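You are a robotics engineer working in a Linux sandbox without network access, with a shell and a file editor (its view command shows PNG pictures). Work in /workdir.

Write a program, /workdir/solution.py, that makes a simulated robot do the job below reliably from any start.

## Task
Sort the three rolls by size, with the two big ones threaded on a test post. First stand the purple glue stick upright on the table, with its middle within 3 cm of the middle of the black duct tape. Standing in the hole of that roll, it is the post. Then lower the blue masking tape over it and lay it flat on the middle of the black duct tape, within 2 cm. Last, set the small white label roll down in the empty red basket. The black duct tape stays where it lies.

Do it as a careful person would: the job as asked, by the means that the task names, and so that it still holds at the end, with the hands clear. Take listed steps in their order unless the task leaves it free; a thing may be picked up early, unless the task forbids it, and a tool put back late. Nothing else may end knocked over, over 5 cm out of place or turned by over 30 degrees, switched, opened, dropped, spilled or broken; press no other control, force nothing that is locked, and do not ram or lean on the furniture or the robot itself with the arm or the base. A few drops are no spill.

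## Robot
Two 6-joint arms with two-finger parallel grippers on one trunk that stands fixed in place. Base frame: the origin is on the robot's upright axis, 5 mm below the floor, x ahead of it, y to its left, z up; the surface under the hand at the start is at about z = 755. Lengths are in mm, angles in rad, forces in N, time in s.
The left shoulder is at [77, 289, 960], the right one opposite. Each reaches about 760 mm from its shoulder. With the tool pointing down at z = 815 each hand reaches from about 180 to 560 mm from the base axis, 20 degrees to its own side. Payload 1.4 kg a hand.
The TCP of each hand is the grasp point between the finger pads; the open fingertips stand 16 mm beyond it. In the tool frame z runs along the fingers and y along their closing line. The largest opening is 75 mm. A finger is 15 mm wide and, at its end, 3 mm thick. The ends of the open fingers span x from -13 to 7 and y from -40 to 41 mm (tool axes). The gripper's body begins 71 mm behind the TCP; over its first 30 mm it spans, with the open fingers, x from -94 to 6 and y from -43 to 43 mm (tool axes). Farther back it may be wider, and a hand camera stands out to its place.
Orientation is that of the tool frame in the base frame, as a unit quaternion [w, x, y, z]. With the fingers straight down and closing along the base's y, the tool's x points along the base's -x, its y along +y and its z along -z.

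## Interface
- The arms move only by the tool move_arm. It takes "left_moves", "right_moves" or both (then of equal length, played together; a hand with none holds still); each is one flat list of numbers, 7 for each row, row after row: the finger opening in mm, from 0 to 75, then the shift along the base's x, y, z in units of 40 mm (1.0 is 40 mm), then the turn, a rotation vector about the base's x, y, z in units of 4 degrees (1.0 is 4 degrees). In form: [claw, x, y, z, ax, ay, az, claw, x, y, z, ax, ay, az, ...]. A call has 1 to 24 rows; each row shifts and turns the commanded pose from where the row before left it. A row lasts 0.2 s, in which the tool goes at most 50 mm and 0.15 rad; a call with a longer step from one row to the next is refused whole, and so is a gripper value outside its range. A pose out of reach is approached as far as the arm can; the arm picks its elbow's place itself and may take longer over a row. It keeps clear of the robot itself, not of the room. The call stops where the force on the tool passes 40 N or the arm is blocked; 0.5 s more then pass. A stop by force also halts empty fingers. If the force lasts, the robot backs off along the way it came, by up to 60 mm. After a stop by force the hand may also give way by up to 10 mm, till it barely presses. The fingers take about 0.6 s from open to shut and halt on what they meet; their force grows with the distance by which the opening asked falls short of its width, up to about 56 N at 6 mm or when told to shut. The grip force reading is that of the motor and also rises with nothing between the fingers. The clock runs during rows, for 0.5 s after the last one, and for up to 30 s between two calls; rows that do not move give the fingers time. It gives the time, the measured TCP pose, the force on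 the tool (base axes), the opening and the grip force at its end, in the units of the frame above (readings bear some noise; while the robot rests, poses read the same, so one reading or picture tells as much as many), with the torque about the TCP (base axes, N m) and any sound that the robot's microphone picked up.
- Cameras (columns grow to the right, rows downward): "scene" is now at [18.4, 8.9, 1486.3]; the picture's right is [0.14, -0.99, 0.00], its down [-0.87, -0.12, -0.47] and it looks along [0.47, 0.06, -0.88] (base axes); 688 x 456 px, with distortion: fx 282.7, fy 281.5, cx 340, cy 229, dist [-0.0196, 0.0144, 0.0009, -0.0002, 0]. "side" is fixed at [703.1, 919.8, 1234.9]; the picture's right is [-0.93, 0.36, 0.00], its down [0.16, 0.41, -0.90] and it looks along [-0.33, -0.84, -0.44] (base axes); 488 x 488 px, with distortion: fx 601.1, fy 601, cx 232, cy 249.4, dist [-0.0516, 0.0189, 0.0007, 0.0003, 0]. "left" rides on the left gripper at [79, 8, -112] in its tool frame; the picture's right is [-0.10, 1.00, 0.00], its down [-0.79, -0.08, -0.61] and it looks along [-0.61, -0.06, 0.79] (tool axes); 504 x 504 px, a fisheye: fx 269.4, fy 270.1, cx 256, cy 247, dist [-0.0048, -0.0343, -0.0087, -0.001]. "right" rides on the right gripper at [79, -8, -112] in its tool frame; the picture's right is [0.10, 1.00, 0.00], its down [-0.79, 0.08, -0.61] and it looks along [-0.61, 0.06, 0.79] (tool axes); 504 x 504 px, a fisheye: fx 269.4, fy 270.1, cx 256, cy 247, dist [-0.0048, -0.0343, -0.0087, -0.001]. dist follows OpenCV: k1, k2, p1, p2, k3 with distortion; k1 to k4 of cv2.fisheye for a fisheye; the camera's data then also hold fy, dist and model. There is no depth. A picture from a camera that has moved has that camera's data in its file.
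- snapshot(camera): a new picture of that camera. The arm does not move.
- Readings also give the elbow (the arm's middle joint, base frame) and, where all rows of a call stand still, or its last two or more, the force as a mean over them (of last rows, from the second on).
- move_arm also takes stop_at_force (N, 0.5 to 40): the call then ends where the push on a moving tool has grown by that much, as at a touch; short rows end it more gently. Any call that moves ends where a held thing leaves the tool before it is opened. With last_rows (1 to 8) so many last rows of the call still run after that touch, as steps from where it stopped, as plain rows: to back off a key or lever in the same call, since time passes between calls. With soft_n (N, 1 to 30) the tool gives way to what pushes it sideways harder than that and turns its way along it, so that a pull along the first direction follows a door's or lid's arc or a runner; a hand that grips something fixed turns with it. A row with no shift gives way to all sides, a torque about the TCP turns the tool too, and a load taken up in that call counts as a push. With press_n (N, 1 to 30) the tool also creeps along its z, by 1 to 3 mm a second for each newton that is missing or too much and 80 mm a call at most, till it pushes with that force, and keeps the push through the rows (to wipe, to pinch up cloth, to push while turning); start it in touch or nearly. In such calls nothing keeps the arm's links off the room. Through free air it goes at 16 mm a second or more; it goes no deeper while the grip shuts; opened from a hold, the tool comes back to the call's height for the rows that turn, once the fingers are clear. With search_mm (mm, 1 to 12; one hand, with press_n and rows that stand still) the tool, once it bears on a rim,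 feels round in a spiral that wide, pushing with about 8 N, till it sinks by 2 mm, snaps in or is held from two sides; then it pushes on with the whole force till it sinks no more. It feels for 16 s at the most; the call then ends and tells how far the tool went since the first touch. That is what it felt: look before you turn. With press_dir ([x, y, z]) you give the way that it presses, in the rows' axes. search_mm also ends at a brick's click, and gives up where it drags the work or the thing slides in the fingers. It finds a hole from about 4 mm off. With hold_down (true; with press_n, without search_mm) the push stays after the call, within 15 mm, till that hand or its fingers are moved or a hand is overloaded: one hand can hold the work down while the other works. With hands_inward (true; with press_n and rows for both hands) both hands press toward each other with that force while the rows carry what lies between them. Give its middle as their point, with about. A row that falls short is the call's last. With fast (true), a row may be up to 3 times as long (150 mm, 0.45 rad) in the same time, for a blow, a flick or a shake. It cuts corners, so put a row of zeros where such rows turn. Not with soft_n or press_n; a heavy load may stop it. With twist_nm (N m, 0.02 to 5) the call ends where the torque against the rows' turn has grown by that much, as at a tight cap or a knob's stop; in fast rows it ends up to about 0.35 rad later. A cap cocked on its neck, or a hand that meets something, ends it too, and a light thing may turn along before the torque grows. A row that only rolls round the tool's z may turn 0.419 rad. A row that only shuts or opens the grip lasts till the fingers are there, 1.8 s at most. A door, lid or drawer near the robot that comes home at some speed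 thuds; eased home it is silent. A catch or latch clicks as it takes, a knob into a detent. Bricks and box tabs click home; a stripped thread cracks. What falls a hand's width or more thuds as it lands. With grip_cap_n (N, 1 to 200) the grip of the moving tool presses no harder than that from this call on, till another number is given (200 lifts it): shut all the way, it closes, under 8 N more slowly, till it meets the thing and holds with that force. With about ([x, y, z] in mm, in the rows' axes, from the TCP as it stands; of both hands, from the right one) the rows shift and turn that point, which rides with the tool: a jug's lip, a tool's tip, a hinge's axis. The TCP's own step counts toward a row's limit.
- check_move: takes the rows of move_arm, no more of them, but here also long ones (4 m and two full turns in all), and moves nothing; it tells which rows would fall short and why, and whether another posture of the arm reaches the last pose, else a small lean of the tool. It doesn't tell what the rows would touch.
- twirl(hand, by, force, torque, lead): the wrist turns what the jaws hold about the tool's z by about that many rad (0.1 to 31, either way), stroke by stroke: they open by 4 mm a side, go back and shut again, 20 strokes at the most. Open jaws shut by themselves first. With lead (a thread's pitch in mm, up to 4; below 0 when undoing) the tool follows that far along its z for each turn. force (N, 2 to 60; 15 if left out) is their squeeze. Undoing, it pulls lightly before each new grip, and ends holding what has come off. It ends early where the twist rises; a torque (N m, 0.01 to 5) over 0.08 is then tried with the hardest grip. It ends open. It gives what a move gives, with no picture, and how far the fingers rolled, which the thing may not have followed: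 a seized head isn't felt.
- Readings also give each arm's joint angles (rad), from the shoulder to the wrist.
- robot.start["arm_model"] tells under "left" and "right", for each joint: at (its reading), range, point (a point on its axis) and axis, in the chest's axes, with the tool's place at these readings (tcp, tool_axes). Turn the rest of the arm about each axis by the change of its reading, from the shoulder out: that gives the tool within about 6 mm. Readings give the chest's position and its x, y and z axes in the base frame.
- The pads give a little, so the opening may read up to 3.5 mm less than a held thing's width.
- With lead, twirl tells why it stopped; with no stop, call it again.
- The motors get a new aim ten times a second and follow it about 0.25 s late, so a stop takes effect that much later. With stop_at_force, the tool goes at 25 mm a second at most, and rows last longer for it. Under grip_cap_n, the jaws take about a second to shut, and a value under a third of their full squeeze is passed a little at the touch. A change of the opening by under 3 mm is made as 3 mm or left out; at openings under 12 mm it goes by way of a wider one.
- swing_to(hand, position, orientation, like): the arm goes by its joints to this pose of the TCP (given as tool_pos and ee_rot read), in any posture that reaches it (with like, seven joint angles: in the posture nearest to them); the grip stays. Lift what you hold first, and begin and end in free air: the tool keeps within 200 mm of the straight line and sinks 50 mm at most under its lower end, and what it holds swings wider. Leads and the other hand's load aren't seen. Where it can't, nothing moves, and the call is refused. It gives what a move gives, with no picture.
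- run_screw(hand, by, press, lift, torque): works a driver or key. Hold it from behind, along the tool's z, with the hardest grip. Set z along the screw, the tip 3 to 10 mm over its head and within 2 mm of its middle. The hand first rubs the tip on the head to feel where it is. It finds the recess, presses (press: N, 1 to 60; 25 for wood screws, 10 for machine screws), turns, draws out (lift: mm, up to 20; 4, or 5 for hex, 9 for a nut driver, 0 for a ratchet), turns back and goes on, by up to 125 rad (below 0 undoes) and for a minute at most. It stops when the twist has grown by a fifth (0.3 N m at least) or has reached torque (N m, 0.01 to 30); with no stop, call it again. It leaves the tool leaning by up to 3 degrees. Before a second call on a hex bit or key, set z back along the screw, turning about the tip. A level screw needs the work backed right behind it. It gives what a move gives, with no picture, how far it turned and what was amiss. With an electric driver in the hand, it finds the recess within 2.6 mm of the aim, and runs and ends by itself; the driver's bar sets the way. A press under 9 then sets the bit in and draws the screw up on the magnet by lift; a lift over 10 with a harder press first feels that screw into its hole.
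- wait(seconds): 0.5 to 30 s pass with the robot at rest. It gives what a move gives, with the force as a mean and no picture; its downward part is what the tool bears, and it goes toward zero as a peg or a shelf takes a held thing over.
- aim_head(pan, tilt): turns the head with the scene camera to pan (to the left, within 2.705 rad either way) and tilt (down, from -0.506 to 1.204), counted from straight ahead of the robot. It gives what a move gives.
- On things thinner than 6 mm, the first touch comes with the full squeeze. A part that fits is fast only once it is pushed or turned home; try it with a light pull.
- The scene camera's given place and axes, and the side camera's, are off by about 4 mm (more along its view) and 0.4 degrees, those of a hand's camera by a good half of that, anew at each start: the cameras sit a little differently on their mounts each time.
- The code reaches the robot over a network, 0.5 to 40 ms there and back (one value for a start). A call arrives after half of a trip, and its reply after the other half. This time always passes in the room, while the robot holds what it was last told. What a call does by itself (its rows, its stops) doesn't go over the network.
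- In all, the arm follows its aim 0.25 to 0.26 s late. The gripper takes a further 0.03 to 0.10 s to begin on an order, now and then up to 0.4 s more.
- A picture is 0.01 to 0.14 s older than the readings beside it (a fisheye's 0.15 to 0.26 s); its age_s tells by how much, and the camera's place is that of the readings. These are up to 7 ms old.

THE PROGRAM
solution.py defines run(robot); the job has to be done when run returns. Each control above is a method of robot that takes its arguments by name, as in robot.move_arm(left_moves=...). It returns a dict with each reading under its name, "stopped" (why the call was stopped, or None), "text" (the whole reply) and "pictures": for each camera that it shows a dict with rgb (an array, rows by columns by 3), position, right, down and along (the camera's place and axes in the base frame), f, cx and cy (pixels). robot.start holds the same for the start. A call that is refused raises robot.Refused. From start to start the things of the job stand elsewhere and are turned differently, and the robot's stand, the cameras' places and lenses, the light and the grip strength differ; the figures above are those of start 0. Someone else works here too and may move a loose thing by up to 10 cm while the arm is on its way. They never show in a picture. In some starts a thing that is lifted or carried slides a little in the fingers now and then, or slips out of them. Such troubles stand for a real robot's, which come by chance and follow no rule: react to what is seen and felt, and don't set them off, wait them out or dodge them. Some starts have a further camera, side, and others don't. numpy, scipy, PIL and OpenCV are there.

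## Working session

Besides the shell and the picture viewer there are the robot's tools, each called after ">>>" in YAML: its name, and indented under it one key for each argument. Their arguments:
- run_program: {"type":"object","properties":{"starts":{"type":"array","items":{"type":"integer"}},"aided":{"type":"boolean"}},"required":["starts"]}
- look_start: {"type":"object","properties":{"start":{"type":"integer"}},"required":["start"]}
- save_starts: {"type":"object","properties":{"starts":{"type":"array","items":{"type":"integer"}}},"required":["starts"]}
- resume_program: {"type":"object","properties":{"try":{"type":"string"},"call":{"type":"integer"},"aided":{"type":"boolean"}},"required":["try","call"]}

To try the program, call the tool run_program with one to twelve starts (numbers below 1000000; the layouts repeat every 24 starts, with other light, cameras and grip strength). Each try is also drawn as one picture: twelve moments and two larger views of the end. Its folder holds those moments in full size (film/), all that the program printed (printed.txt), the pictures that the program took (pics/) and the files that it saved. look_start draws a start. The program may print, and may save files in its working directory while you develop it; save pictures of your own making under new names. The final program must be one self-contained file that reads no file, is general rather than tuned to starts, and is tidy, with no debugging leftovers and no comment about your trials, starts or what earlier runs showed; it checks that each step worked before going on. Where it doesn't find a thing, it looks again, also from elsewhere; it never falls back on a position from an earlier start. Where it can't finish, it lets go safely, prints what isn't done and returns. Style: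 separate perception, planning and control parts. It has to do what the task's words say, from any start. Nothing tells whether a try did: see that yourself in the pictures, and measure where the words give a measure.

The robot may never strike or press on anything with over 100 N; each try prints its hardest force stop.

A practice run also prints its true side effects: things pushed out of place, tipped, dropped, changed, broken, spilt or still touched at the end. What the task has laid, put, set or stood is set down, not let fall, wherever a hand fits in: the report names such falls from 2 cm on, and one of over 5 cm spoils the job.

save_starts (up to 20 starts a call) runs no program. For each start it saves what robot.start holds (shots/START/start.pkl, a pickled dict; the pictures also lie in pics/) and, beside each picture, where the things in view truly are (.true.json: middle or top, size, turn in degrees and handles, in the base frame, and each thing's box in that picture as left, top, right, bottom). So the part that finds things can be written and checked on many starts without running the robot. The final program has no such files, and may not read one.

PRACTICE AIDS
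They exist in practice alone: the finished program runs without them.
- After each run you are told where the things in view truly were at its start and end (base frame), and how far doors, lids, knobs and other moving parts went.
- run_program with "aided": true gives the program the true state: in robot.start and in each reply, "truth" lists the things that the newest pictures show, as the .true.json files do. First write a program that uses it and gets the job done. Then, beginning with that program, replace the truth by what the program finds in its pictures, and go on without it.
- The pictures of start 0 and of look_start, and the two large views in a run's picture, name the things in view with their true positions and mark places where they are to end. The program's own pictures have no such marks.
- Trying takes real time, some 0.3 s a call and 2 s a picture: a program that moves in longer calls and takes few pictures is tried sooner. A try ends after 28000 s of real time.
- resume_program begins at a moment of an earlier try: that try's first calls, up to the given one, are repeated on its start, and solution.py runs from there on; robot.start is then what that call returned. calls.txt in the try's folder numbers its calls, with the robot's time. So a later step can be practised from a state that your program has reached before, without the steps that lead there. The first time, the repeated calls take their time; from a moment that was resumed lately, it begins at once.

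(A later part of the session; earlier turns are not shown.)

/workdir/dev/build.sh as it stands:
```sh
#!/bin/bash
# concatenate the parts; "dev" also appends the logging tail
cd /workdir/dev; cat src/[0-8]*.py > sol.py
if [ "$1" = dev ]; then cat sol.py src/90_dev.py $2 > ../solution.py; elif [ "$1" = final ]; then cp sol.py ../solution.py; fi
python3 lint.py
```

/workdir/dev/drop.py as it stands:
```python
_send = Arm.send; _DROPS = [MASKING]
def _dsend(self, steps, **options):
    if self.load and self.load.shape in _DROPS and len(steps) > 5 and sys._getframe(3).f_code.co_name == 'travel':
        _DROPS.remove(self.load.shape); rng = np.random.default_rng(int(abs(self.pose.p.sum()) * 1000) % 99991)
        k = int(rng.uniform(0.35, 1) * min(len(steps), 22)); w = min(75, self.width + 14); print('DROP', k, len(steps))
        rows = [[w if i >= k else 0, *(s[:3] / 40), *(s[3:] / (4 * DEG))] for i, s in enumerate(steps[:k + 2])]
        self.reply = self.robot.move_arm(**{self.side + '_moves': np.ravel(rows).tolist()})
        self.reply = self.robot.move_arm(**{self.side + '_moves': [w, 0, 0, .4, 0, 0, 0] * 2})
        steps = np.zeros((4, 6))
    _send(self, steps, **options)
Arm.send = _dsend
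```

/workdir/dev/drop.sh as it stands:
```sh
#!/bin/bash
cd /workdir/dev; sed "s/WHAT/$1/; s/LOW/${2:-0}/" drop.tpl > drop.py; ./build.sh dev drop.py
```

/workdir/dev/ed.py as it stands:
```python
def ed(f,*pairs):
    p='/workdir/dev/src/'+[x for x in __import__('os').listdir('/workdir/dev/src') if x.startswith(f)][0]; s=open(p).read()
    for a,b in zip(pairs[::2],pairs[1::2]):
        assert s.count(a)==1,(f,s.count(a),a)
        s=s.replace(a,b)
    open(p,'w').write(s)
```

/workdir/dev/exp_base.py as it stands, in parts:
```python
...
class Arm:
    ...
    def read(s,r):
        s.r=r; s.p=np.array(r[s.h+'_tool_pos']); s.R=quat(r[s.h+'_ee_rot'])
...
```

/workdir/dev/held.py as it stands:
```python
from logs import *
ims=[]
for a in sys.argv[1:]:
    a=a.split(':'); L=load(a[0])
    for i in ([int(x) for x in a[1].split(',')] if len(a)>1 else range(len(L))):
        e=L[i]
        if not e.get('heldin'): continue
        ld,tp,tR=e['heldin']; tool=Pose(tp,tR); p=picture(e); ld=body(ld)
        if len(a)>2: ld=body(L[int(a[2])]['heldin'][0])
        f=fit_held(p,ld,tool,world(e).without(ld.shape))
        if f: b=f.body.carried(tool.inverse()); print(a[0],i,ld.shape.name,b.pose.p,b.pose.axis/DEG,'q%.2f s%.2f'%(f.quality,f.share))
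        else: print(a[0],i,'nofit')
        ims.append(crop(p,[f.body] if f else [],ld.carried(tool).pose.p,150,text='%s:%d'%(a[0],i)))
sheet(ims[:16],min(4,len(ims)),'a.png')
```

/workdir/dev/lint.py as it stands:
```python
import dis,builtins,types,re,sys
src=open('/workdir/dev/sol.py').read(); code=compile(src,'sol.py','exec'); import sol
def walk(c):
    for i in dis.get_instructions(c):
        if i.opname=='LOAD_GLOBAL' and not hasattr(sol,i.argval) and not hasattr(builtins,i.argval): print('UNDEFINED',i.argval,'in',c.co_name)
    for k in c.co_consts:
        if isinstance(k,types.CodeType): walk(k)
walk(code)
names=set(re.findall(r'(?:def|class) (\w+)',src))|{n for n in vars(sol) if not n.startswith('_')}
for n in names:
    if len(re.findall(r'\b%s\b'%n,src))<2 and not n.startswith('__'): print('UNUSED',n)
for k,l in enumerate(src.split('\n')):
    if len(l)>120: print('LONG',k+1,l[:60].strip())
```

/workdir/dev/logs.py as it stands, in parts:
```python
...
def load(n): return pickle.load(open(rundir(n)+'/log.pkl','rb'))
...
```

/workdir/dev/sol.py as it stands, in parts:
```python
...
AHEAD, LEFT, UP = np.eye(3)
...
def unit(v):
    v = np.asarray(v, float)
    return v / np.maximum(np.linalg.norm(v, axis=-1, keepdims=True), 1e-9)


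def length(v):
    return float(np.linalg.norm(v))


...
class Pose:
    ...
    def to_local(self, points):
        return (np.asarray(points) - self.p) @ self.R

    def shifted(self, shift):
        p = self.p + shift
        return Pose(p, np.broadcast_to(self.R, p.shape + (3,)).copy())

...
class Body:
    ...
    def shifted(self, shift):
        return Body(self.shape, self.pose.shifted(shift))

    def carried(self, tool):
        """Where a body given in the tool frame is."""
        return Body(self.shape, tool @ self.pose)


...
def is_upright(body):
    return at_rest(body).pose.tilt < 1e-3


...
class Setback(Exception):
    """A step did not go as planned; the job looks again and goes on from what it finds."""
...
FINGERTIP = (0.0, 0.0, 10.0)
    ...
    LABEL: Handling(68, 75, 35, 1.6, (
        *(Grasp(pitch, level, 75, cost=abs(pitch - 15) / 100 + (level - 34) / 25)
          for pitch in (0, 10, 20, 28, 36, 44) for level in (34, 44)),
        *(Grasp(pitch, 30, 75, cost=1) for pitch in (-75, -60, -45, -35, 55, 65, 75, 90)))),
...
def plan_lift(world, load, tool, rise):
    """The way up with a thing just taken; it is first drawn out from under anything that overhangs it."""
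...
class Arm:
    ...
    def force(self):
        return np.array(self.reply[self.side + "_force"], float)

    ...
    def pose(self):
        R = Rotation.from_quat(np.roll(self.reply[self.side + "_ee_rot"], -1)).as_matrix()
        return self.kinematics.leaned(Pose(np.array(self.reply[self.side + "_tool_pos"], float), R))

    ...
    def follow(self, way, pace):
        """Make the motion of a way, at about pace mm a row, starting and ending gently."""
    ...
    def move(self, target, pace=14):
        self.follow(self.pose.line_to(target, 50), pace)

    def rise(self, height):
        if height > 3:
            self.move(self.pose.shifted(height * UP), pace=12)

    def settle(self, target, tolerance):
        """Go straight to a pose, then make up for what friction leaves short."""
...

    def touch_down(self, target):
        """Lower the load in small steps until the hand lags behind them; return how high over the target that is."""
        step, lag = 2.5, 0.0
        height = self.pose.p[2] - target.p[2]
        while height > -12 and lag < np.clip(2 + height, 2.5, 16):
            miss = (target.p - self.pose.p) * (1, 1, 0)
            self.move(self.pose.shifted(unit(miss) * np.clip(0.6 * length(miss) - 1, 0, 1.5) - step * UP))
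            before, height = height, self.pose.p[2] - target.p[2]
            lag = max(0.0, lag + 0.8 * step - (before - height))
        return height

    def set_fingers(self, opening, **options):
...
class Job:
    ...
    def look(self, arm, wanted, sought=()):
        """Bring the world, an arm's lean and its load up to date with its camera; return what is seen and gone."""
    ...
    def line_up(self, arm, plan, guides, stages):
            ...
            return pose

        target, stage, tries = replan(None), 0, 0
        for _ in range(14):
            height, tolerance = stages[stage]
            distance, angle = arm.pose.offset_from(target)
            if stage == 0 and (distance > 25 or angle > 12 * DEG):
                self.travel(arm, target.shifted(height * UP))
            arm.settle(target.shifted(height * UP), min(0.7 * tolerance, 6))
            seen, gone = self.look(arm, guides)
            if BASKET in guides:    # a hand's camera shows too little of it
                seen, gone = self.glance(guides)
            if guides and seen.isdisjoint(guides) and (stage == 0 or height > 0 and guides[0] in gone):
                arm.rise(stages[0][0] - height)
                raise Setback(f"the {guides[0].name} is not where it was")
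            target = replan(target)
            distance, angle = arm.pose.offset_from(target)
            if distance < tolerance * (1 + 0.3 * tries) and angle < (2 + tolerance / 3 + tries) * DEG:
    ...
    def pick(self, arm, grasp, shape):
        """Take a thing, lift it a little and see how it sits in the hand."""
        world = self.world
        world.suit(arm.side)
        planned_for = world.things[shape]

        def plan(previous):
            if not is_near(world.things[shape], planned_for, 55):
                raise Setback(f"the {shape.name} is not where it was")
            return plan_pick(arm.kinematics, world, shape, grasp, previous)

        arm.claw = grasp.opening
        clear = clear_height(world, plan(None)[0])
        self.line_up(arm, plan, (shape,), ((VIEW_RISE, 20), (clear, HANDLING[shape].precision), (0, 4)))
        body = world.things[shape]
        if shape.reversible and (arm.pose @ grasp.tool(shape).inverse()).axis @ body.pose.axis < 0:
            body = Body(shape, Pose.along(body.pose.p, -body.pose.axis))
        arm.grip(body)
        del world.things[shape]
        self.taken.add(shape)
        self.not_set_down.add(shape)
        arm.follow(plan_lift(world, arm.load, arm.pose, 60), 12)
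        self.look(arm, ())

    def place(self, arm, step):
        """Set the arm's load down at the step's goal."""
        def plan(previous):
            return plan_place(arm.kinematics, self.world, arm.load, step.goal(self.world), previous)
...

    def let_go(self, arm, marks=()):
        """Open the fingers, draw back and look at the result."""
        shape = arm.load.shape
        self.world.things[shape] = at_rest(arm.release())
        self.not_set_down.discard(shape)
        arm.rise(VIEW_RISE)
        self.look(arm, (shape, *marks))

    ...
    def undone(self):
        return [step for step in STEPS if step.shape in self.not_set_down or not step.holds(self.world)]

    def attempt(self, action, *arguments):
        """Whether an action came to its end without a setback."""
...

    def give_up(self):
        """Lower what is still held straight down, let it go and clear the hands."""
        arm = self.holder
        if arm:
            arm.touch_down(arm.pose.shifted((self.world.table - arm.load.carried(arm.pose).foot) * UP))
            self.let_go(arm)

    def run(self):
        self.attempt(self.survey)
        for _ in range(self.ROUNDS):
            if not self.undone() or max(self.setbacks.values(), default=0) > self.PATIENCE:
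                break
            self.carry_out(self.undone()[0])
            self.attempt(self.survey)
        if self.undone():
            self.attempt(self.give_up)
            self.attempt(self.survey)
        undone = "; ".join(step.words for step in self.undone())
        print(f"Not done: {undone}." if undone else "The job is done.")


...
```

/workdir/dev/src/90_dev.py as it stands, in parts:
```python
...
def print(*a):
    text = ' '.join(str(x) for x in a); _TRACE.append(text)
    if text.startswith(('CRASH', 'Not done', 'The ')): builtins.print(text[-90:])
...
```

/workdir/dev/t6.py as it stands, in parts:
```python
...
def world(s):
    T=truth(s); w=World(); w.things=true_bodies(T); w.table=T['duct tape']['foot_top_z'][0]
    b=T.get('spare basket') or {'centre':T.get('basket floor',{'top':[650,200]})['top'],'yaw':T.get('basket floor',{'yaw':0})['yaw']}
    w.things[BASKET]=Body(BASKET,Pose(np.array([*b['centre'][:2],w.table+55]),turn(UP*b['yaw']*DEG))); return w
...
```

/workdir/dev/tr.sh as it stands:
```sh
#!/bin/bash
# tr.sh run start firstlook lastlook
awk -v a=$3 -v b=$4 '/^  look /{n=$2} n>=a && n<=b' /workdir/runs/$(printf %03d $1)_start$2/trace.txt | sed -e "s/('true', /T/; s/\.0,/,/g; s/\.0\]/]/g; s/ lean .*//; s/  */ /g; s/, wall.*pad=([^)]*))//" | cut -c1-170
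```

```bash
cd /workdir/dev && python held.py 12.2:12 12.5:14 13.5:29 14.19:31 14.6:5 13.1:5 14.12:7 13.14:13
```

```text
12.2 12 glue stick [-29.2   0.2  31.5] [ 44.2  -0.1 -36.4] q0.69 s0.90
12.5 14 glue stick [-31.5   0.4  23.4] [ 51.7  -0.7 -24.8] q0.59 s0.83
13.5 29 label roll [23.   0.3 24.4] [-38.5  -1.  -42.4] q0.88 s1.00
14.19 31 label roll [23.6 -0.6 29.7] [-39.6   0.7 -41.4] q0.87 s0.99
14.6 5 glue stick [ 4.9 -0.1 20.3] [-18.3  -0.5 -54.3] q0.68 s1.00
13.1 5 glue stick [ 5.8  0.2 18.8] [-28.2  -0.1 -49.9] q0.50 s1.00
14.12 7 glue stick [ 5.3  0.3 16.7] [-18.6  -0.5 -54.2] q0.56 s1.00
13.14 13 glue stick [18.6  0.5 17.9] [-51.4  -0.1 -25.4] q0.52 s1.00
```

View /workdir/dev/a.png

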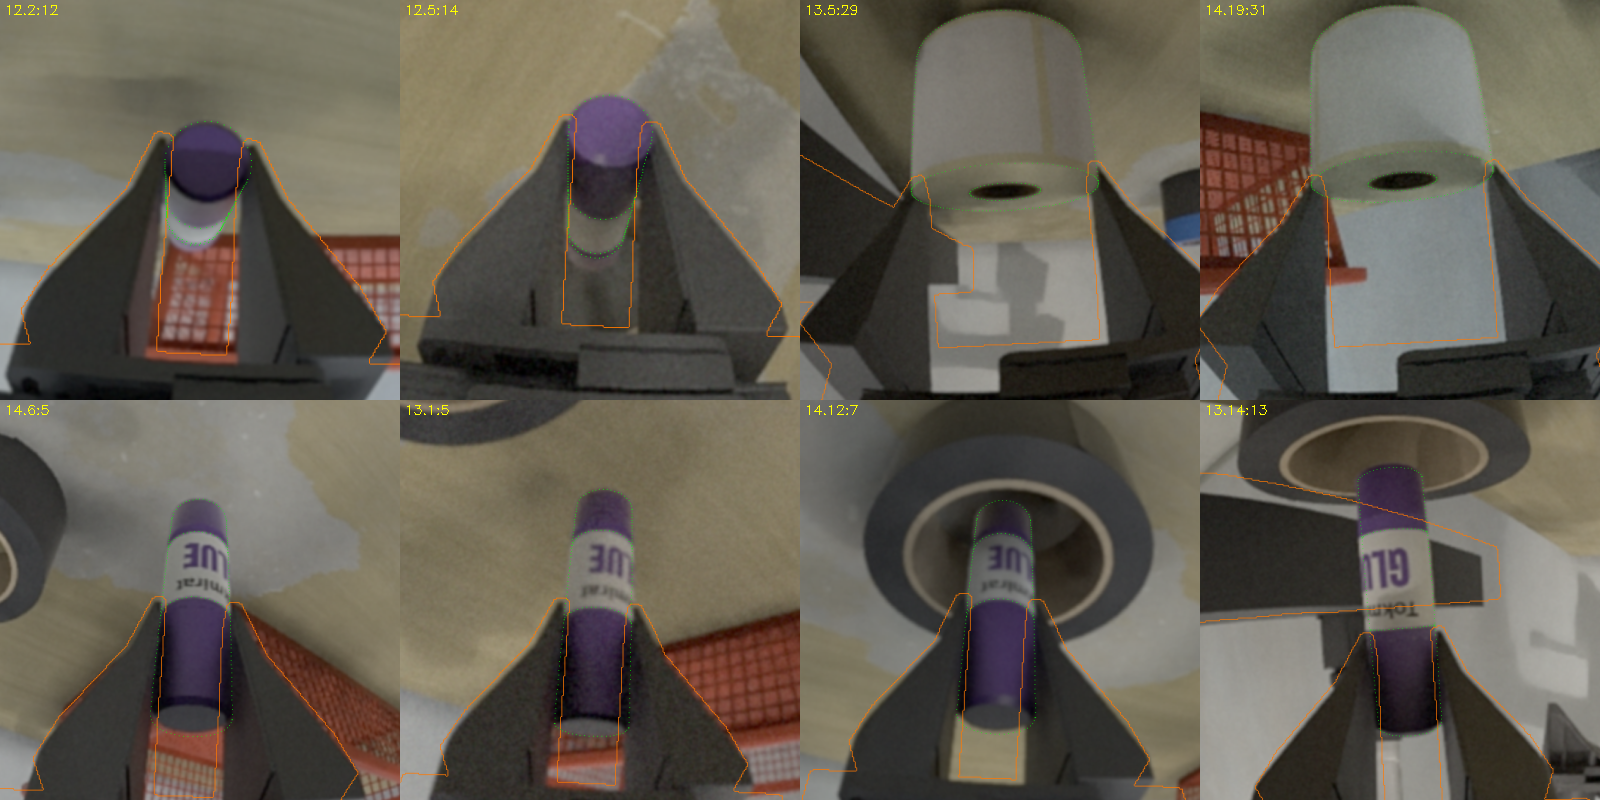

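```bash
cd /workdir/dev && python - <<'E'
from ed import ed
ed('50','''        arm.follow(plan_lift(world, arm.load, arm.pose, 60), 12)
        self.look(arm, ())
''','''        arm.follow(plan_lift(world, arm.load, arm.pose, 60), 12)
        self.look(arm, ())
        if is_upright(body) and abs(arm.load.pose.to_local(FINGERTIP)[2]) > shape.height / 2 - 4:
            self.put_back(arm)
            raise Setback(f"the {shape.name} slid to the fingertips")
''','''    def let_go(self, arm, marks=()):''','''    def put_back(self, arm):
        """Lower the arm's load straight down until it rests, and let it go."""
        arm.touch_down(arm.pose.shifted((self.world.table - arm.load.carried(arm.pose).foot) * UP))
        self.let_go(arm)

    def let_go(self, arm, marks=()):''','''    def give_up(self):
        """Lower what is still held straight down, let it go and clear the hands."""
        arm = self.holder
        if arm:
            arm.touch_down(arm.pose.shifted((self.world.table - arm.load.carried(arm.pose).foot) * UP))
            self.let_go(arm)

''','','''        if self.undone():
            self.attempt(self.give_up)
''','''        if self.holder:
            self.attempt(self.put_back, self.holder)
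''')
E
./drop.sh LABEL 0.2
```

```text
(no output)
```

>>> run_program:
  starts: [1,2,5,7,8,11,13,16,18,19]
  aided: true

```text
start 1: the program ran to its end; ended at 147 s after 116 calls; force stops 1, the hardest at 46 N; side effects: label roll was dropped, not set down; picture: runs/015_start1/film.png
truly, at the start (base frame, mm): glue stick middle [505.0, -26.0, 799.0], turned -96.0 degrees; sorting table top [555.0, -158.0, 757.0], turned -96.0 degrees; masking tape middle [290.0, -114.0, 770.0], turned 132.0 degrees; duct tape middle [451.0, -129.0, 781.0], turned -96.0 degrees; spare label roll middle [288.0, 279.0, 785.0], turned -136.0 degrees; spare basket top [685.0, 245.0, 761.0], turned 162.0 degrees; glue stick cap middle [505.0, -26.0, 837.0], turned -96.0 degrees; left drawer of the table middle [410.0, 157.0, 662.0], slid to 0.0 (shut 0.0, open 310.0); spare basket middle [685.0, 245.0, 817.0], turned 162.0 degrees
truly, at the end (base frame, mm): glue stick middle [453.0, -128.0, 799.0], turned -111.0 degrees; sorting table top [555.0, -158.0, 757.0], turned -96.0 degrees; masking tape middle [454.0, -124.0, 818.0], turned 43.0 degrees; duct tape middle [451.0, -129.0, 781.0], turned -96.0 degrees; spare label roll middle [578.0, 225.0, 789.0], turned 155.0 degrees; spare basket top [685.0, 246.0, 761.0], turned 162.0 degrees; glue stick cap middle [453.0, -128.0, 837.0], turned -111.0 degrees
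truly, parts that move: left drawer of the table slides from 0 (shut) to 310 (open) mm: 0 at the start, 0 to 0 on the way, 0 at the end
The label roll fell into its place, and no hand can get at it to set it down anew.
The job is done.

start 2: the program ran to its end; ended at 195 s after 164 calls; force stops 0; side effects: label roll tipped; label roll was dropped, not set down; picture: runs/015_start2/film.png
truly, at the start (base frame, mm): glue stick middle [539.0, -71.0, 785.0], turned -93.0 degrees; sorting table top [604.0, -29.0, 743.0], turned -93.0 degrees; masking tape middle [311.0, -148.0, 756.0], turned 34.0 degrees; duct tape middle [577.0, -203.0, 767.0], turned -93.0 degrees; spare label roll middle [317.0, 210.0, 771.0], turned -137.0 degrees; spare basket top [709.0, 188.0, 747.0], turned -72.0 degrees; glue stick cap middle [539.0, -71.0, 823.0], turned -93.0 degrees; left drawer of the table middle [446.0, 280.0, 648.0], slid to 0.0 (shut 0.0, open 310.0); right drawer of the table middle [414.0, -319.0, 648.0], slid to 0.0 (shut 0.0, open 310.0); spare basket middle [709.0, 188.0, 803.0], turned -72.0 degrees
truly, at the end (base frame, mm): glue stick middle [582.0, -204.0, 785.0], turned -109.0 degrees; sorting table top [604.0, -29.0, 743.0], turned -93.0 degrees; masking tape middle [581.0, -205.0, 804.0], turned 18.0 degrees; duct tape middle [577.0, -203.0, 767.0], turned -93.0 degrees; spare label roll middle [586.0, 252.0, 782.0], turned -73.0 degrees; spare basket top [708.0, 188.0, 747.0], turned -72.0 degrees; right drawer of the table middle [414.0, -319.0, 648.0], slid to 0.0 (shut 0.0, open 310.0); left drawer of the table middle [446.0, 280.0, 648.0], slid to 0.0 (shut 0.0, open 310.0); glue stick cap middle [582.0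, -204.0, 823.0], turned -109.0 degrees
truly, parts that move: left drawer of the table slides from 0 (shut) to 310 (open) mm: 0 at the start, 0 to 0 on the way, 0 at the end; right drawer of the table slides from 0 (shut) to 310 (open) mm: 0 at the start, 0 to 0 on the way, 0 at the end
The label roll fell into its place, and no hand can get at it to set it down anew.
The job is done.

start 5: the program ran to its end; ended at 189 s after 160 calls; force stops 0; side effects: none; picture: runs/015_start5/film.png
truly, at the start (base frame, mm): glue stick middle [445.0, -187.0, 796.0], turned -96.0 degrees; sorting table top [513.0, -140.0, 754.0], turned -96.0 degrees; masking tape middle [219.0, -251.0, 766.0], turned -163.0 degrees; duct tape middle [477.0, -272.0, 778.0], turned -96.0 degrees; spare label roll middle [252.0, -26.0, 782.0], turned -59.0 degrees; glue stick cap middle [445.0, -187.0, 834.0], turned -96.0 degrees; spare basket middle [599.0, 113.0, 814.0], turned -68.0 degrees
truly, at the end (base frame, mm): glue stick middle [478.0, -273.0, 796.0], turned -64.0 degrees; sorting table top [513.0, -140.0, 754.0], turned -96.0 degrees; masking tape middle [475.0, -270.0, 814.0], turned -84.0 degrees; duct tape middle [477.0, -272.0, 778.0], turned -96.0 degrees; spare label roll middle [637.0, 178.0, 786.0], turned 11.0 degrees; spare basket top [599.0, 113.0, 758.0], turned -68.0 degrees; glue stick cap middle [478.0, -273.0, 834.0], turned -64.0 degrees
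The job is done.

start 7: the program ran to its end; ended at 135 s after 118 calls; force stops 0; side effects: none; picture: runs/015_start7/film.png
truly, at the start (base frame, mm): glue stick middle [592.0, -20.0, 791.0], turned -87.0 degrees; sorting table top [522.0, -44.0, 749.0], turned -87.0 degrees; masking tape middle [306.0, 55.0, 762.0], turned -172.0 degrees; duct tape middle [435.0, -125.0, 773.0], turned -87.0 degrees; spare label roll middle [423.0, 276.0, 777.0], turned 171.0 degrees; spare basket top [683.0, 304.0, 753.0], turned 93.0 degrees; glue stick cap middle [592.0, -20.0, 829.0], turned -87.0 degrees; spare basket middle [683.0, 304.0, 809.0], turned 93.0 degrees
truly, at the end (base frame, mm): glue stick middle [442.0, -124.0, 791.0], turned -87.0 degrees; sorting table top [522.0, -44.0, 749.0], turned -87.0 degrees; masking tape middle [440.0, -124.0, 810.0], turned -170.0 degrees; duct tape middle [435.0, -125.0, 773.0], turned -87.0 degrees; spare label roll middle [615.0, 302.0, 781.0], turned 169.0 degrees; glue stick cap middle [442.0, -124.0, 829.0], turned -87.0 degrees
The job is done.

start 8: the program ran to its end; ended at 164 s after 145 calls; force stops 0; side effects: none; picture: runs/015_start8/film.png
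truly, at the start (base frame, mm): glue stick middle [563.0, -94.0, 786.0], turned -93.0 degrees; sorting table top [619.0, -202.0, 744.0], turned -93.0 degrees; masking tape middle [392.0, -33.0, 757.0], turned 88.0 degrees; duct tape middle [413.0, -258.0, 768.0], turned -93.0 degrees; spare label roll middle [292.0, 97.0, 772.0], turned 147.0 degrees; spare basket top [645.0, 262.0, 748.0], turned -28.0 degrees; glue stick cap middle [563.0, -94.0, 824.0], turned -93.0 degrees; left drawer of the table middle [462.0, 108.0, 649.0], slid to 0.0 (shut 0.0, open 310.0); right drawer of the table middle [427.0, -491.0, 649.0], slid to 0.0 (shut 0.0, open 310.0)
truly, at the end (base frame, mm): glue stick middle [420.0, -259.0, 786.0], turned -108.0 degrees; sorting table top [619.0, -202.0, 744.0], turned -93.0 degrees; masking tape middle [414.0, -260.0, 805.0], turned 117.0 degrees; duct tape middle [413.0, -258.0, 768.0], turned -93.0 degrees; spare label roll middle [676.0, 323.0, 776.0], turned -171.0 degrees; spare basket top [645.0, 262.0, 748.0], turned -28.0 degrees; glue stick cap middle [420.0, -259.0, 824.0], turned -108.0 degrees; right drawer of the table middle [427.0, -491.0, 649.0], slid to 0.0 (shut 0.0, open 310.0)
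truly, parts that move: left drawer of the table slides from 0 (shut) to 310 (open) mm: 0 at the start, 0 to 0 on the way, 0 at the end; right drawer of the table slides from 0 (shut) to 310 (open) mm: 0 at the start, 0 to 0 on the way, 0 at the end
The job is done.

start 11: the program ran to its end; ended at 186 s after 159 calls; force stops 0; side effects: none; picture: runs/015_start11/film.png
truly, at the start (base frame, mm): glue stick middle [516.0, -135.0, 794.0], turned -93.0 degrees; sorting table top [501.0, -154.0, 752.0], turned -93.0 degrees; masking tape middle [314.0, -115.0, 764.0], turned 39.0 degrees; duct tape middle [592.0, -310.0, 776.0], turned -93.0 degrees; spare label roll middle [299.0, 157.0, 780.0], turned 112.0 degrees; spare basket top [580.0, 161.0, 756.0], turned 168.0 degrees; glue stick cap middle [516.0, -135.0, 832.0], turned -93.0 degrees; spare basket middle [580.0, 161.0, 812.0], turned 168.0 degrees
truly, at the end (base frame, mm): glue stick middle [597.0, -312.0, 794.0], turned -109.0 degrees; sorting table top [501.0, -154.0, 752.0], turned -93.0 degrees; masking tape middle [595.0, -308.0, 812.0], turned 1.0 degrees; duct tape middle [592.0, -310.0, 776.0], turned -93.0 degrees; spare label roll middle [517.0, 111.0, 784.0], turned 100.0 degrees; spare basket top [580.0, 160.0, 756.0], turned 168.0 degrees; glue stick cap middle [597.0, -312.0, 832.0], turned -109.0 degrees
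The job is done.

start 13: the program ran to its end; ended at 171 s after 161 calls; force stops 0; side effects: label roll tipped; picture: runs/015_start13/film.png
truly, at the start (base frame, mm): glue stick middle [551.0, 10.0, 796.0], turned -85.0 degrees; sorting table top [514.0, -13.0, 754.0], turned -85.0 degrees; masking tape middle [297.0, -56.0, 766.0], turned 71.0 degrees; duct tape middle [559.0, -90.0, 778.0], turned -85.0 degrees; spare label roll middle [359.0, 206.0, 782.0], turned 57.0 degrees; spare basket top [636.0, 349.0, 758.0], turned 87.0 degrees; glue stick cap middle [551.0, 10.0, 834.0], turned -85.0 degrees; spare basket middle [636.0, 349.0, 814.0], turned 87.0 degrees
truly, at the end (base frame, mm): glue stick middle [562.0, -88.0, 796.0], turned -131.0 degrees; sorting table top [514.0, -13.0, 754.0], turned -85.0 degrees; masking tape middle [564.0, -90.0, 814.0], turned 26.0 degrees; duct tape middle [559.0, -90.0, 778.0], turned -85.0 degrees; spare label roll middle [565.0, 297.0, 792.0], turned 90.0 degrees; spare basket top [636.0, 349.0, 758.0], turned 87.0 degrees; spare basket middle [636.0, 349.0, 814.0], turned 87.0 degrees
The job is done.

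start 16: the program ran to its end; ended at 168 s after 146 calls; force stops 0; side effects: label roll tipped; picture: runs/015_start16/film.png
truly, at the start (base frame, mm): glue stick middle [510.0, -135.0, 795.0], turned -85.0 degrees; sorting table top [568.0, -85.0, 753.0], turned -85.0 degrees; masking tape middle [366.0, -138.0, 765.0], turned -70.0 degrees; duct tape middle [431.0, -286.0, 777.0], turned -85.0 degrees; spare label roll middle [323.0, 10.0, 781.0], turned 117.0 degrees; glue stick cap middle [510.0, -135.0, 833.0], turned -85.0 degrees; spare basket middle [650.0, 178.0, 813.0], turned -160.0 degrees
truly, at the end (base frame, mm): glue stick middle [431.0, -287.0, 795.0], turned -99.0 degrees; sorting table top [568.0, -85.0, 753.0], turned -85.0 degrees; masking tape middle [431.0, -282.0, 813.0], turned -143.0 degrees; duct tape middle [431.0, -286.0, 777.0], turned -85.0 degrees; spare label roll middle [613.0, 104.0, 785.0], turned 165.0 degrees; spare basket top [650.0, 176.0, 757.0], turned -159.0 degrees; glue stick cap middle [431.0, -287.0, 833.0], turned -99.0 degrees; right drawer of the table middle [422.0, -400.0, 658.0], slid to 0.0 (shut 0.0, open 310.0)
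truly, parts that move: right drawer of the table slides from 0 (shut) to 310 (open) mm: 0 at the start, 0 to 0 on the way, 0 at the end
The job is done.

start 18: the program ran to its end; ended at 211 s after 188 calls; force stops 1, the hardest at 46 N; side effects: label roll tipped; picture: runs/015_start18/film.png
truly, at the start (base frame, mm): glue stick middle [419.0, 106.0, 783.0], turned -90.0 degrees; sorting table top [482.0, -49.0, 741.0], turned -90.0 degrees; masking tape middle [208.0, 135.0, 754.0], turned -160.0 degrees; duct tape middle [404.0, -39.0, 765.0], turned -90.0 degrees; spare label roll middle [249.0, 352.0, 769.0], turned 8.0 degrees; glue stick cap middle [419.0, 106.0, 821.0], turned -90.0 degrees; spare basket middle [545.0, 496.0, 801.0], turned -1.0 degrees
truly, at the end (base frame, mm): glue stick middle [407.0, -40.0, 783.0], turned -105.0 degrees; sorting table top [482.0, -49.0, 741.0], turned -90.0 degrees; masking tape middle [404.0, -37.0, 802.0], turned -79.0 degrees; duct tape middle [404.0, -39.0, 765.0], turned -90.0 degrees; spare label roll middle [441.0, 549.0, 780.0], turned -165.0 degrees; spare basket top [545.0, 497.0, 745.0], turned -1.0 degrees; spare basket middle [545.0, 497.0, 801.0], turned -1.0 degrees
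The job is done.

start 19: the program ran to its end; ended at 189 s after 166 calls; force stops 0; side effects: none; picture: runs/015_start19/film.png
truly, at the start (base frame, mm): glue stick middle [548.0, 2.0, 794.0], turned -86.0 degrees; sorting table top [573.0, -16.0, 752.0], turned -86.0 degrees; masking tape middle [344.0, -74.0, 765.0], turned 54.0 degrees; duct tape middle [541.0, -102.0, 776.0], turned -86.0 degrees; spare label roll middle [326.0, 278.0, 780.0], turned -65.0 degrees; spare basket top [582.0, 301.0, 756.0], turned -81.0 degrees; glue stick cap middle [548.0, 2.0, 832.0], turned -86.0 degrees; spare basket middle [582.0, 301.0, 812.0], turned -81.0 degrees; right drawer of the table middle [421.0, -328.0, 657.0], slid to 0.0 (shut 0.0, open 310.0)
truly, at the end (base frame, mm): glue stick middle [546.0, -103.0, 794.0], turned -116.0 degrees; sorting table top [573.0, -16.0, 752.0], turned -86.0 degrees; masking tape middle [543.0, -101.0, 813.0], turned 55.0 degrees; duct tape middle [541.0, -102.0, 776.0], turned -86.0 degrees; spare label roll middle [516.0, 338.0, 784.0], turned -56.0 degrees; spare basket top [583.0, 300.0, 756.0], turned -81.0 degrees; right drawer of the table middle [421.0, -328.0, 657.0], slid to 0.0 (shut 0.0, open 310.0); spare basket middle [583.0, 300.0, 812.0], turned -81.0 degrees
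truly, parts that move: right drawer of the table slides from 0 (shut) to 310 (open) mm: 0 at the start, 0 to 0 on the way, 0 at the end
The job is done.
```

```bash
cd /workdir/dev && python sumr.py 15 | cut -c1-720; for d in ../runs/015*; do echo "== $d"; sed -n '/^DROP/,$p' $d/trace.txt | grep -E "^DROP|label .*true|^GRIP|^RELEASE" | sed -e "s/.*('true', /T/; s/\.0//g" | uniq | head -12| tr '\n' ' '; echo; done
```

```text
15.1 | glue@0:r,p30l70o60 G R | mask@9:r,p10l18o46 G R | labe@20:l,p20l34o75 <left arm was stopped: stopped in row 6 (left hand): f@23> | labe@24:l,p28l44o75 G DROP 21 2@28 <label roll slipped out of fingers.@28> SEEK labe@30 <The label roll fell into its place, and no hand can get at it to set i> <The job is done.> <calls 116 looks 33 cpu 11>
15.2 | glue@0:r,p30l70o60 G R | mask@10:r,p20l18o46 G R | labe@19:l,p36l44o75 G DROP 14 2@24 <label roll slipped out of fingers.@24> SEEK labe@26 | labe@27:l,p-75l30o75 <there is no room or reach for left hand.@35> SEEK labe@36 | labe@37:l,p-75l30o75 <there is no room or reach for left hand.@39> SEEK labe@40 | labe@41:l,p-75l30o75 <there is no room or reach for left hand.@45> SEEK labe@46 <The label roll fell into its place, and no hand can get at it to set i> <The job is done.> <calls 164 looks 49 cpu 20>
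15.5 | glue@0:r,p10l70o60 G R | mask@8:r,p0l18o46 G <masking tape slipped out of fingers.@11> SEEK mask@12 | mask@13:r,p0l18o46 G R | labe@21:l,p44l34o75 G DROP 7 26@28 <label roll slipped out of fingers.@28> SEEK labe@30 | labe@31:l,p44l34o75 G R <The job is done.> <calls 160 looks 47 cpu 11>
15.7 | glue@0:r,p40l70o60 G R | mask@8:r,p10l18o46 G R | labe@16:l,p36l44o75 G DROP 6 17@21 <label roll slipped out of fingers.@21> SEEK labe@23 | labe@24:l,p28l44o75 G NOFIT R <The job is done.> <calls 118 looks 36 cpu 8>
15.8 | glue@0:r,p30l70o60 G R | mask@10:r,p10l18o46 G R | labe@21:l,p44l34o75 G slid(7.3,4.9) DROP 7 24@26 <label roll slipped out of fingers.@26> SEEK labe@28 | labe@29:l,p44l34o75 G R <The job is done.> <calls 145 looks 43 cpu 13>
15.11 | glue@0:r,p30l70o60 G R | mask@10:r,p20l18o46 G slid(12.4,12.0) R <masking tape slid to fingertips.@15> SEEK mask@16 | mask@17:r,p20l18o46 G R | labe@25:l,p44l34o75 G slid(6.6,6.4) DROP 21 2@29 <label roll slipped out of fingers.@29> SEEK labe@31 | labe@32:l,p28l34o75 G R <The job is done.> <calls 159 looks 43 cpu 11>
15.13 | glue@0:r,p40l70o60 G R | mask@9:r,p20l18o46 G R | labe@19:l,p28l44o75 G DROP 11 1@23 <label roll slipped out of fingers.@23> SEEK labe@25 | labe@26:l,p-75l30o75 G NOFIT R <The job is done.> <calls 161 looks 46 cpu 12>
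15.16 | glue@0:r,p20l70o60 G R | mask@9:r,p10l18o46 G R | labe@19:l,p44l34o75 <label roll is not where it was.@21> | labe@22:l,p44l34o75 G DROP 14 2@28 <label roll slipped out of fingers.@28> SEEK labe@30 | labe@31:l,p44l34o75 G R <The job is done.> <calls 146 looks 45 cpu 10>
15.18 | glue@0:l,p20l70o60 G R | mask@8:l,p10l18o46 G slid(14.7,1.3) R <masking tape slid to fingertips.@13> SEEK mask@14 | mask@15:l,p10l18o46 G R | labe@24:l,p0l34o75 <left arm was stopped: stopped in row 2 (left hand): f@26> | labe@27:l,p0l34o75 G DROP 20 2@31 <label roll slipped out of fingers.@31> SEEK labe@33 | labe@34:l,p90l30o75 G R <The job is done.> <calls 188 looks 47 cpu 12>
15.19 | glue@0:r,p40l70o60 G R | mask@9:r,p20l18o46 G R | labe@18:l,p36l34o75 G DROP 15 2@22 <label roll slipped out of fingers.@22> SEEK labe@24 | labe@25:l,p10l44o75 G slid(11.3,2.3) <label roll slipped out of fingers.@29> SEEK labe@31 | labe@32:l,p10l44o75 G <label roll slipped out of fingers.@36> SEEK labe@37 | labe@38:l,p10l44o75 G R <The job is done.> <calls 166 looks 49 cpu 11>
== ../runs/015_start1
DROP 21 22 T[578, 225, 789], 0) 
== ../runs/015_start11
DROP 21 24 T[582, 150, 784], 0) GRIP left T[571, 153, 816], 3) T[511, 108, 934], 1) T[510, 112, 797], 1) T[510, 112, 798], 1) RELEASE left T[517, 111, 784], 0) 
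== ../runs/015_start13
DROP 11 18 T[544, 249, 792], 90) GRIP left T[540, 251, 842], 91) T[549, 296, 938], 90) T[563, 296, 947], 89) T[564, 296, 816], 90) RELEASE left T[565, 297, 792], 90) 
== ../runs/015_start16
DROP 14 20 T[602, 104, 785], 180) GRIP left T[590, 108, 815], 176) T[626, 100, 917], 179) T[614, 103, 922], 179) T[614, 104, 922], 179) T[608, 105, 798], 179) RELEASE left T[613, 104, 785], 180) 
== ../runs/015_start18
DROP 20 29 T[412, 509, 780], 90) T[411, 507, 779], 90) GRIP left T[407, 505, 823], 91) T[447, 558, 917], 91) T[440, 548, 794], 89) RELEASE left T[441, 549, 780], 90) 
== ../runs/015_start19
DROP 15 22 T[511, 348, 784], 0) GRIP left T[502, 346, 811], 0) T[504, 351, 784], 0) GRIP left T[496, 351, 784], 0) GRIP left T[487, 349, 825], 2) T[516, 338, 927], 0) T[518, 338, 801], 0) RELEASE left 
== ../runs/015_start2
DROP 14 20 T[585, 254, 782], 90) T[586, 252, 782], 90) 
== ../runs/015_start5
DROP 7 26 T[394, -81, 782], 0) GRIP left T[387, -77, 830], 1) T[644, 191, 924], 1) T[642, 184, 921], 0) T[635, 179, 796], 1) RELEASE left T[637, 178, 786], 0) 
== ../runs/015_start7
DROP 6 17 T[415, 277, 777], 0) GRIP left T[403, 279, 822], 2) T[604, 294, 915], 0) T[611, 302, 782], 1) RELEASE left T[615, 302, 781], 0) 
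== ../runs/015_start8
DROP 7 24 T[421, 97, 772], 0) GRIP left T[410, 103, 814], 3) T[673, 307, 919], 2) T[670, 322, 917], 1) T[672, 323, 795], 1) RELEASE left T[676, 323, 776], 0) 
```

```bash
cd /workdir/dev && ./tr.sh 15 1 20 24 | grep -v "maskin\|glue s\|basket" | head -32; echo; ./tr.sh 15 18 24 27 | grep -v "maskin\|glue s\|basket" | head -24;  python logs.py 15.1:22 15.1:23 15.18:26
```

```text
 look 20 call 78 scene table 755.1 0.1s UNSEEN ['duct tape']
 label [288.7 283.0 783.5] ax [-0.1 -0.1] q0.99 s1.00 T[288, 279, 785], 0)
PICK left label p20 l34 o75
 l line_up call 79 to [286.6 286.6 867.1] by [34.0 -164.1 -121.5] err [-2.7 1.9 1.5] [0.2 0.9 0.7] F [2.2, 1.1, 0.4] w 75.1
 l settle call 80 to [286.6 286.6 867.1] by [2.7 -1.9 -1.5] err [0.8 0.1 0.9] [-0.2 -0.3 -0.2] F [3.1, 0.4, 1] w 75.1
 look 21 call 81 left table 755.0 0.0s 
 label [285.8 273.5 785.7] ax [1.2 2.3] q0.98 s1.00 T[288, 279, 785], 0)
 l settle call 82 to [285.4 280.4 840.2] by [-2.0 -6.3 -27.8] err [1.2 -0.5 1.9] [0.6 -1.0 -0.4] F [-0.5, 0.6, 1.2] w 75.1
 l settle call 83 to [285.8 280.2 840.8] by [-0.8 0.3 -1.3] err [-1.5 -2.2 -3.1] [-0.5 0.3 -0.2] F [-1.5, -1.4, -0.4] w 75.1
 l settle call 84 to [285.1 279.7 837.7] by [0.8 1.7 0] err [-0.8 -0.9 0.2] [-0.4 0.3 -0.1] F [0.7, -0.4, -0.9] w 75.1
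 l settle call 85 to [285.1 279.9 837.9] by [0.8 1.1 0] err [-0.5 -0.5 -0.1] [-0.0 0.1 0.1] F [3.7, 0.1, -0.4] w 75.1
 l settle call 86 to [285.2 280.1 837.8] by [0.6 0.7 0] err [-0.1 -0.6 0] [-0.1 -0.0 -0.1] F [0.4, -0.5, -0.6] w 75.1
 look 22 call 87 left table 757.2 0.0s 
 label [287.4 278.0 785.4] ax [-0.0 -0.2] q0.92 s1.00 T[288, 279, 785], 0)
 l settle call 88 to [285.3 281.5 840.4] by [0.2 2.0 2.6] err [-2.3 -0.2 -2.6] [-0.2 0.5 0.2] F [-0.3, -1.3, -2.6] w 75.1
 l settle call 89 to [284.6 281.4 837.8] by [1.6 0.1 0] err [-0.9 0.7 0.5] [0.1 0.4 0.4] F [-0.5, -0.6, -2.2] w 75.1
 l settle call 90 to [284.8 281.7 838.3] by [1.1 -0.4 0] err [1.4 0.4 1] [0.1 -0.3 -0.1] F [0.6, -0.9, -1.1] w 75.1
 look 23 call 91 left table 757.4 0.0s 
 label [287.6 277.4 785.4] ax [0.1 0.3] q0.99 s1.00 T[288, 279, 785], 0)
 l settle call 92 to [285.7 281.2 794.1] by [-0.5 -0.9 -45.2] err [-0.1 0.9 34.9] [-0.3 0.5 0.9] F [-0.7, 0.2, 2.5] w 75.1
Setback: the left arm was stopped: stopped in row 6 (left hand): the force on the tool passed its limit at 46 N (the readings are from after the stop); the commanded pose
 l rise call 93 to [285.6 282.1 889.4] by [0.0 0.0 60.4] err [1.2 -0.4 -5.9] [0.1 -0.4 -0.3] F [-1, -0.3, -2.6] w 75.1
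 l survey call 94 to [250.0 450.0 990] by [-36.8 168.3 106.5] err [3.4 -2.1 3.2] [1.2 -1.8 -0.2] F [-2.3, -1.8, -1.8] w 75.1
 look 24 call 95 scene table 757.4 0.1s UNSEEN ['duct tape']
 label [288.5 282.8 785.8] ax [-0.1 -0.1] q0.98 s1.00 T[288, 278, 785], 0)
PICK left label p28 l44 o75
 l line_up call 96 to [286.3 278.8 878.9] by [32.9 -169.1 -114.3] err [-1.2 3.4 0.2] [0.2 -2.6 -0.3] F [2.6, 1, 1.1] w 75.1
 l settle call 97 to [286.3 278.8 878.9] by [1.2 -3.4 -0.2] err [-2.0 0.9 -1.3] [0.5 -0.3 0.1] F [-2.8, 2.6, -2.5] w 75.1

 look 24 call 106 scene table 744.8 0.1s UNSEEN ['duct tape']
 label [245.4 347.9 771.7] ax [0.1 0.1] q0.86 s1.00 T[249, 352, 769], 0)
PICK left label p0 l34 o75
 l line_up call 107 to [243.9 350.5 856.7] by [-7.1 -99.0 -142.3] err [-0.0 -1.9 -0.5] [-1.7 -0.2 0.3] F [2.7, 1.1, 0.1] w 75.0
 l settle call 108 to [243.9 350.5 856.7] by [0.0 1.9 0.5] err [0.1 0.1 0.7] [-0.1 -0.1 -0.1] F [4.5, -0.2, -0.2] w 75.0
 look 25 call 109 left table 744.8 0.0s 
 label [248.0 355.9 771.4] ax [0.8 -0.6] q0.97 s1.00 T[249, 352, 769], 0)
 l settle call 110 to [247.3 357.9 826.5] by [3.3 7.3 -30.9] err [1.3 -1.1 2.2] [0.0 -0.9 -0.3] F [0.4, -0.1, 1.4] w 75.0
 l settle call 111 to [247.7 357.6 827.1] by [-0.9 0.8 -1.6] err [-3.0 0.0 -2.2] [0.2 0.5 -0.3] F [1.5, -1.9, -0.1] w 75.0
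 l settle call 112 to [246.5 357.8 824.9] by [1.8 0.2 0] err [-0.5 1.3 -0.7] [-0.0 0.4 0.1] F [2, -1.1, 0] w 75.0
 l settle call 113 to [246.9 358.3 824.2] by [0.9 -0.8 0] err [0.4 0.2 0.1] [0.2 0.3 -0] F [2.8, 1, -1.2] w 75.0
 look 26 call 114 left table 743.5 0.0s 
 label [249.2 354.6 771.2] ax [0.3 -0.2] q0.96 s1.00 T[249, 352, 769], 0)
 l settle call 115 to [247.9 357.1 781.2] by [0.6 -1.4 -43.1] err [0.0 1.9 28] [0.8 1.3 0.2] F [-1.1, -2.7, 37.3] w 75.0
 l settle call 116 to [247.9 357.6 789.6] by [-0.0 -1.4 -19.6] err [-3.8 2.2 25.6] [1.3 2.7 0.1] F [-0.8, 0.1, 4.2] w 74.8
Setback: the left arm was stopped: stopped in row 2 (left hand): the force on the tool passed its limit at 46 N (the readings are from after the stop); the commanded pose
 l rise call 117 to [244.1 359.8 875.2] by [0.0 0.0 60] err [1.4 0.4 -9] [-0.1 -0.5 0.2] F [-1.4, -0.7, -2.5] w 75.0
 l survey call 118 to [250.0 450.0 990] by [4.5 89.8 123.8] err [1.3 -2.6 1.6] [-0.2 0.6 -0.6] F [-2.1, -1.9, -1.4] w 75.0
 look 27 call 119 scene table 743.2 0.1s UNSEEN ['duct tape']
 label [245.8 348.5 770.1] ax [0.1 0] q0.87 s1.00 T[250, 353, 769], 0)
PICK left label p0 l34 o75
 l line_up call 120 to [244.3 351.1 855.1] by [-7.0 -96.3 -136.5] err [1.5 2.0 0.4] [-0.9 -0.8 0.9] F [-0.4, 1.7, -0.7] w 75.0
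 l settle call 121 to [244.3 351.1 855.1] by [-1.5 -2.0 -0.4] err [1.8 -0.7 0.6] [-0.3 -0.5 -0.2] F [2.6, 1.6, -0.2] w 75.0
```

View /workdir/dev/a.png

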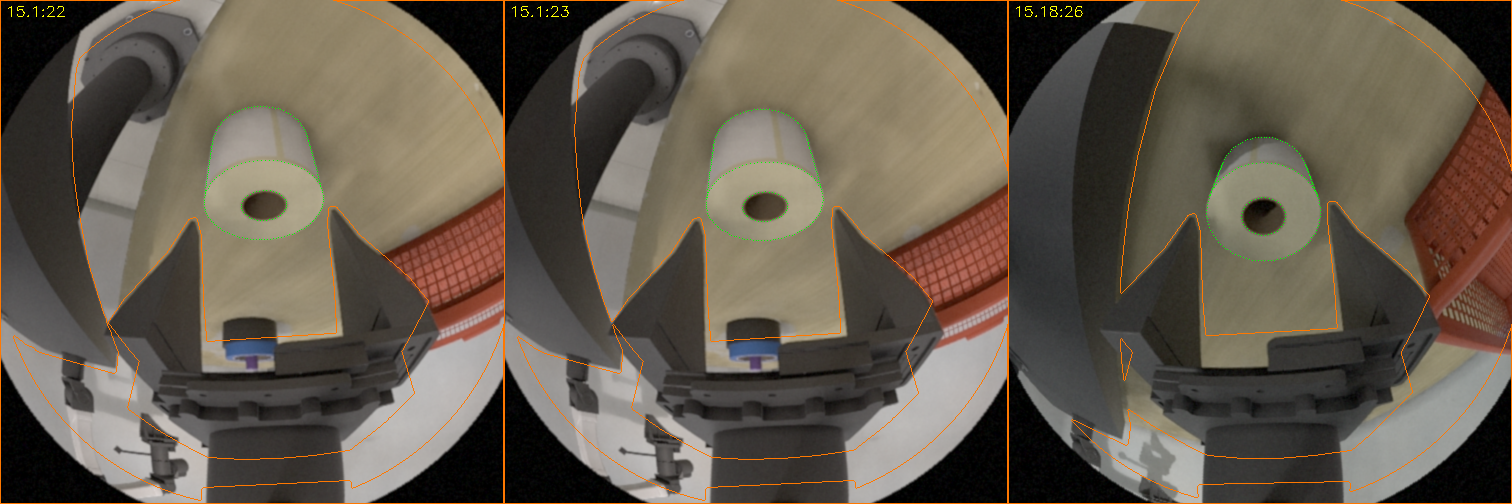

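```bash
cd /workdir/dev && python - <<'E'
from ed import ed
ed('40','''    def touch_down(self, target):
        """Lower the load in small steps until the hand lags behind them; return how high over the target that is."""
        step, lag = 2.5, 0.0
        height = self.pose.p[2] - target.p[2]
        while height > -12 and lag < np.clip(2 + height, 2.5, 16):
            miss = (target.p - self.pose.p) * (1, 1, 0)
            self.move(self.pose.shifted(unit(miss) * np.clip(0.6 * length(miss) - 1, 0, 1.5) - step * UP))
            before, height = height, self.pose.p[2] - target.p[2]
            lag = max(0.0, lag + 0.8 * step - (before - height))
        return height
''','''    def step_down(self, target, play):
        """Go a short step down, steering back if more than play aside of the target; return how far it fell short."""
        step, before, miss = 2.5, self.pose.p[2], (target.p - self.pose.p) * (1, 1, 0)
        self.move(self.pose.shifted(unit(miss) * np.clip(0.6 * (length(miss) - play), 0, 1.5) - step * UP))
        return 0.8 * step - (before - self.pose.p[2])

    def straddle(self, target):
        """Ease the open fingers past a thing's top edge; in one go, the joints' friction could swing them onto it."""
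        end, lag = self.pose.p[2] - 18, 0.0
        while self.pose.p[2] > end:
            lag = max(0.0, lag + self.step_down(target, play=0.3))
            if lag > (5 if self.force[2] > 11 else 28):
                self.rise(lag + 20)
                raise Setback(f"something is under the {self.side} hand")

    def touch_down(self, target):
        """Lower the load in short steps until the hand lags behind them; return how high over the target that is."""
        height, lag = self.pose.p[2] - target.p[2], 0.0
        while height > -12 and lag < np.clip(2 + height, 2.5, 16):
            lag = max(0.0, lag + self.step_down(target, play=1.7))
            height = self.pose.p[2] - target.p[2]
        return height
''')
ed('50','''            arm.settle(target.shifted(height * UP), min(0.7 * tolerance, 6))
''','''            elif height == 0 and tries == 0:
                arm.straddle(target)
            arm.settle(target.shifted(height * UP), min(0.7 * tolerance, 6))
''')
ed('30','''cost=abs(pitch - 15) / 100 + (level - 34) / 25)
          for pitch in (0, 10, 20, 28, 36, 44) for level in (34, 44)),''','''cost=abs(pitch - 15) / 100 + ((level - 20) / 28) ** 2)
          for pitch in (0, 10, 20, 28, 36, 44) for level in (26, 34, 44)),''')
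E
./build.sh dev
cat > t13.py <<'E'
import glob,re
n=0;grips={}
for d in sorted(glob.glob('/workdir/runs/0*')):
    try: L=open(d+'/trace.txt').read().split('\n')
    except: continue
    n+=1
    for i,l in enumerate(L):
        if 'slipped out' in l and not any(x.startswith('DROP') for x in L[i-3:i]):
            name=l.split('the ')[1][:6]; nxt=[x for x in L[i:] if x.strip().startswith(name) and 'true' in x][:1]; prv=[x for x in L[:i] if x.strip().startswith(name) and 'true' in x][-1:]
            print(d.split('/')[-1],name,'in',L[i-1].split()[1],'before',[x.split("'true', ")[1] for x in prv],'after',[x.split("'true', ")[1] for x in nxt])
print(n)
E
python t13.py
```

```text
007_start5 glue s in line_up before ['[439.0, -188.0, 796.0], 1)'] after ['[439.0, -189.0, 796.0], 0)']
008_start13 label  in line_up before ['[397.0, 174.0, 805.0], 3)'] after ['[393.0, 173.0, 782.0], 0)']
008_start8 glue s in line_up before ['[373.0, -177.0, 816.0], 1)'] after ['[280.0, -200.0, 757.0], 90)']
009_start18 label  in new before ['[249.0, 352.0, 769.0], 0)'] after ['[246.0, 362.0, 769.0], 0)']
009_start25 maskin in line_up before ['[285.0, -117.0, 794.0], 1)'] after ['[442.0, -141.0, 813.0], 0)']
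012_start9 glue s in line_up before ['[511.0, -297.0, 809.0], 49)'] after ['[498.0, -243.0, 808.0], 90)']
012_start9 maskin in new before ['[267.0, -146.0, 760.0], 0)'] after ['[259.0, -151.0, 760.0], 0)']
013_start5 label  in line_up before ['[246.0, -13.0, 800.0], 1)'] after ['[247.0, -23.0, 782.0], 0)']
014_start4 maskin in new before ['[241.0, -282.0, 771.0], 0)'] after ['[233.0, -278.0, 771.0], 0)']
014_start4 label  in line_up before ['[235.0, 170.0, 821.0], 0)'] after ['[230.0, 177.0, 787.0], 0)']
015_start19 label  in line_up before ['[502.0, 346.0, 811.0], 0)'] after ['[504.0, 351.0, 784.0], 0)']
015_start19 label  in new before ['[504.0, 351.0, 784.0], 0)'] after ['[496.0, 351.0, 784.0], 0)']
015_start5 maskin in new before ['[219.0, -251.0, 766.0], 0)'] after ['[244.0, -226.0, 766.0], 0)']
79
```

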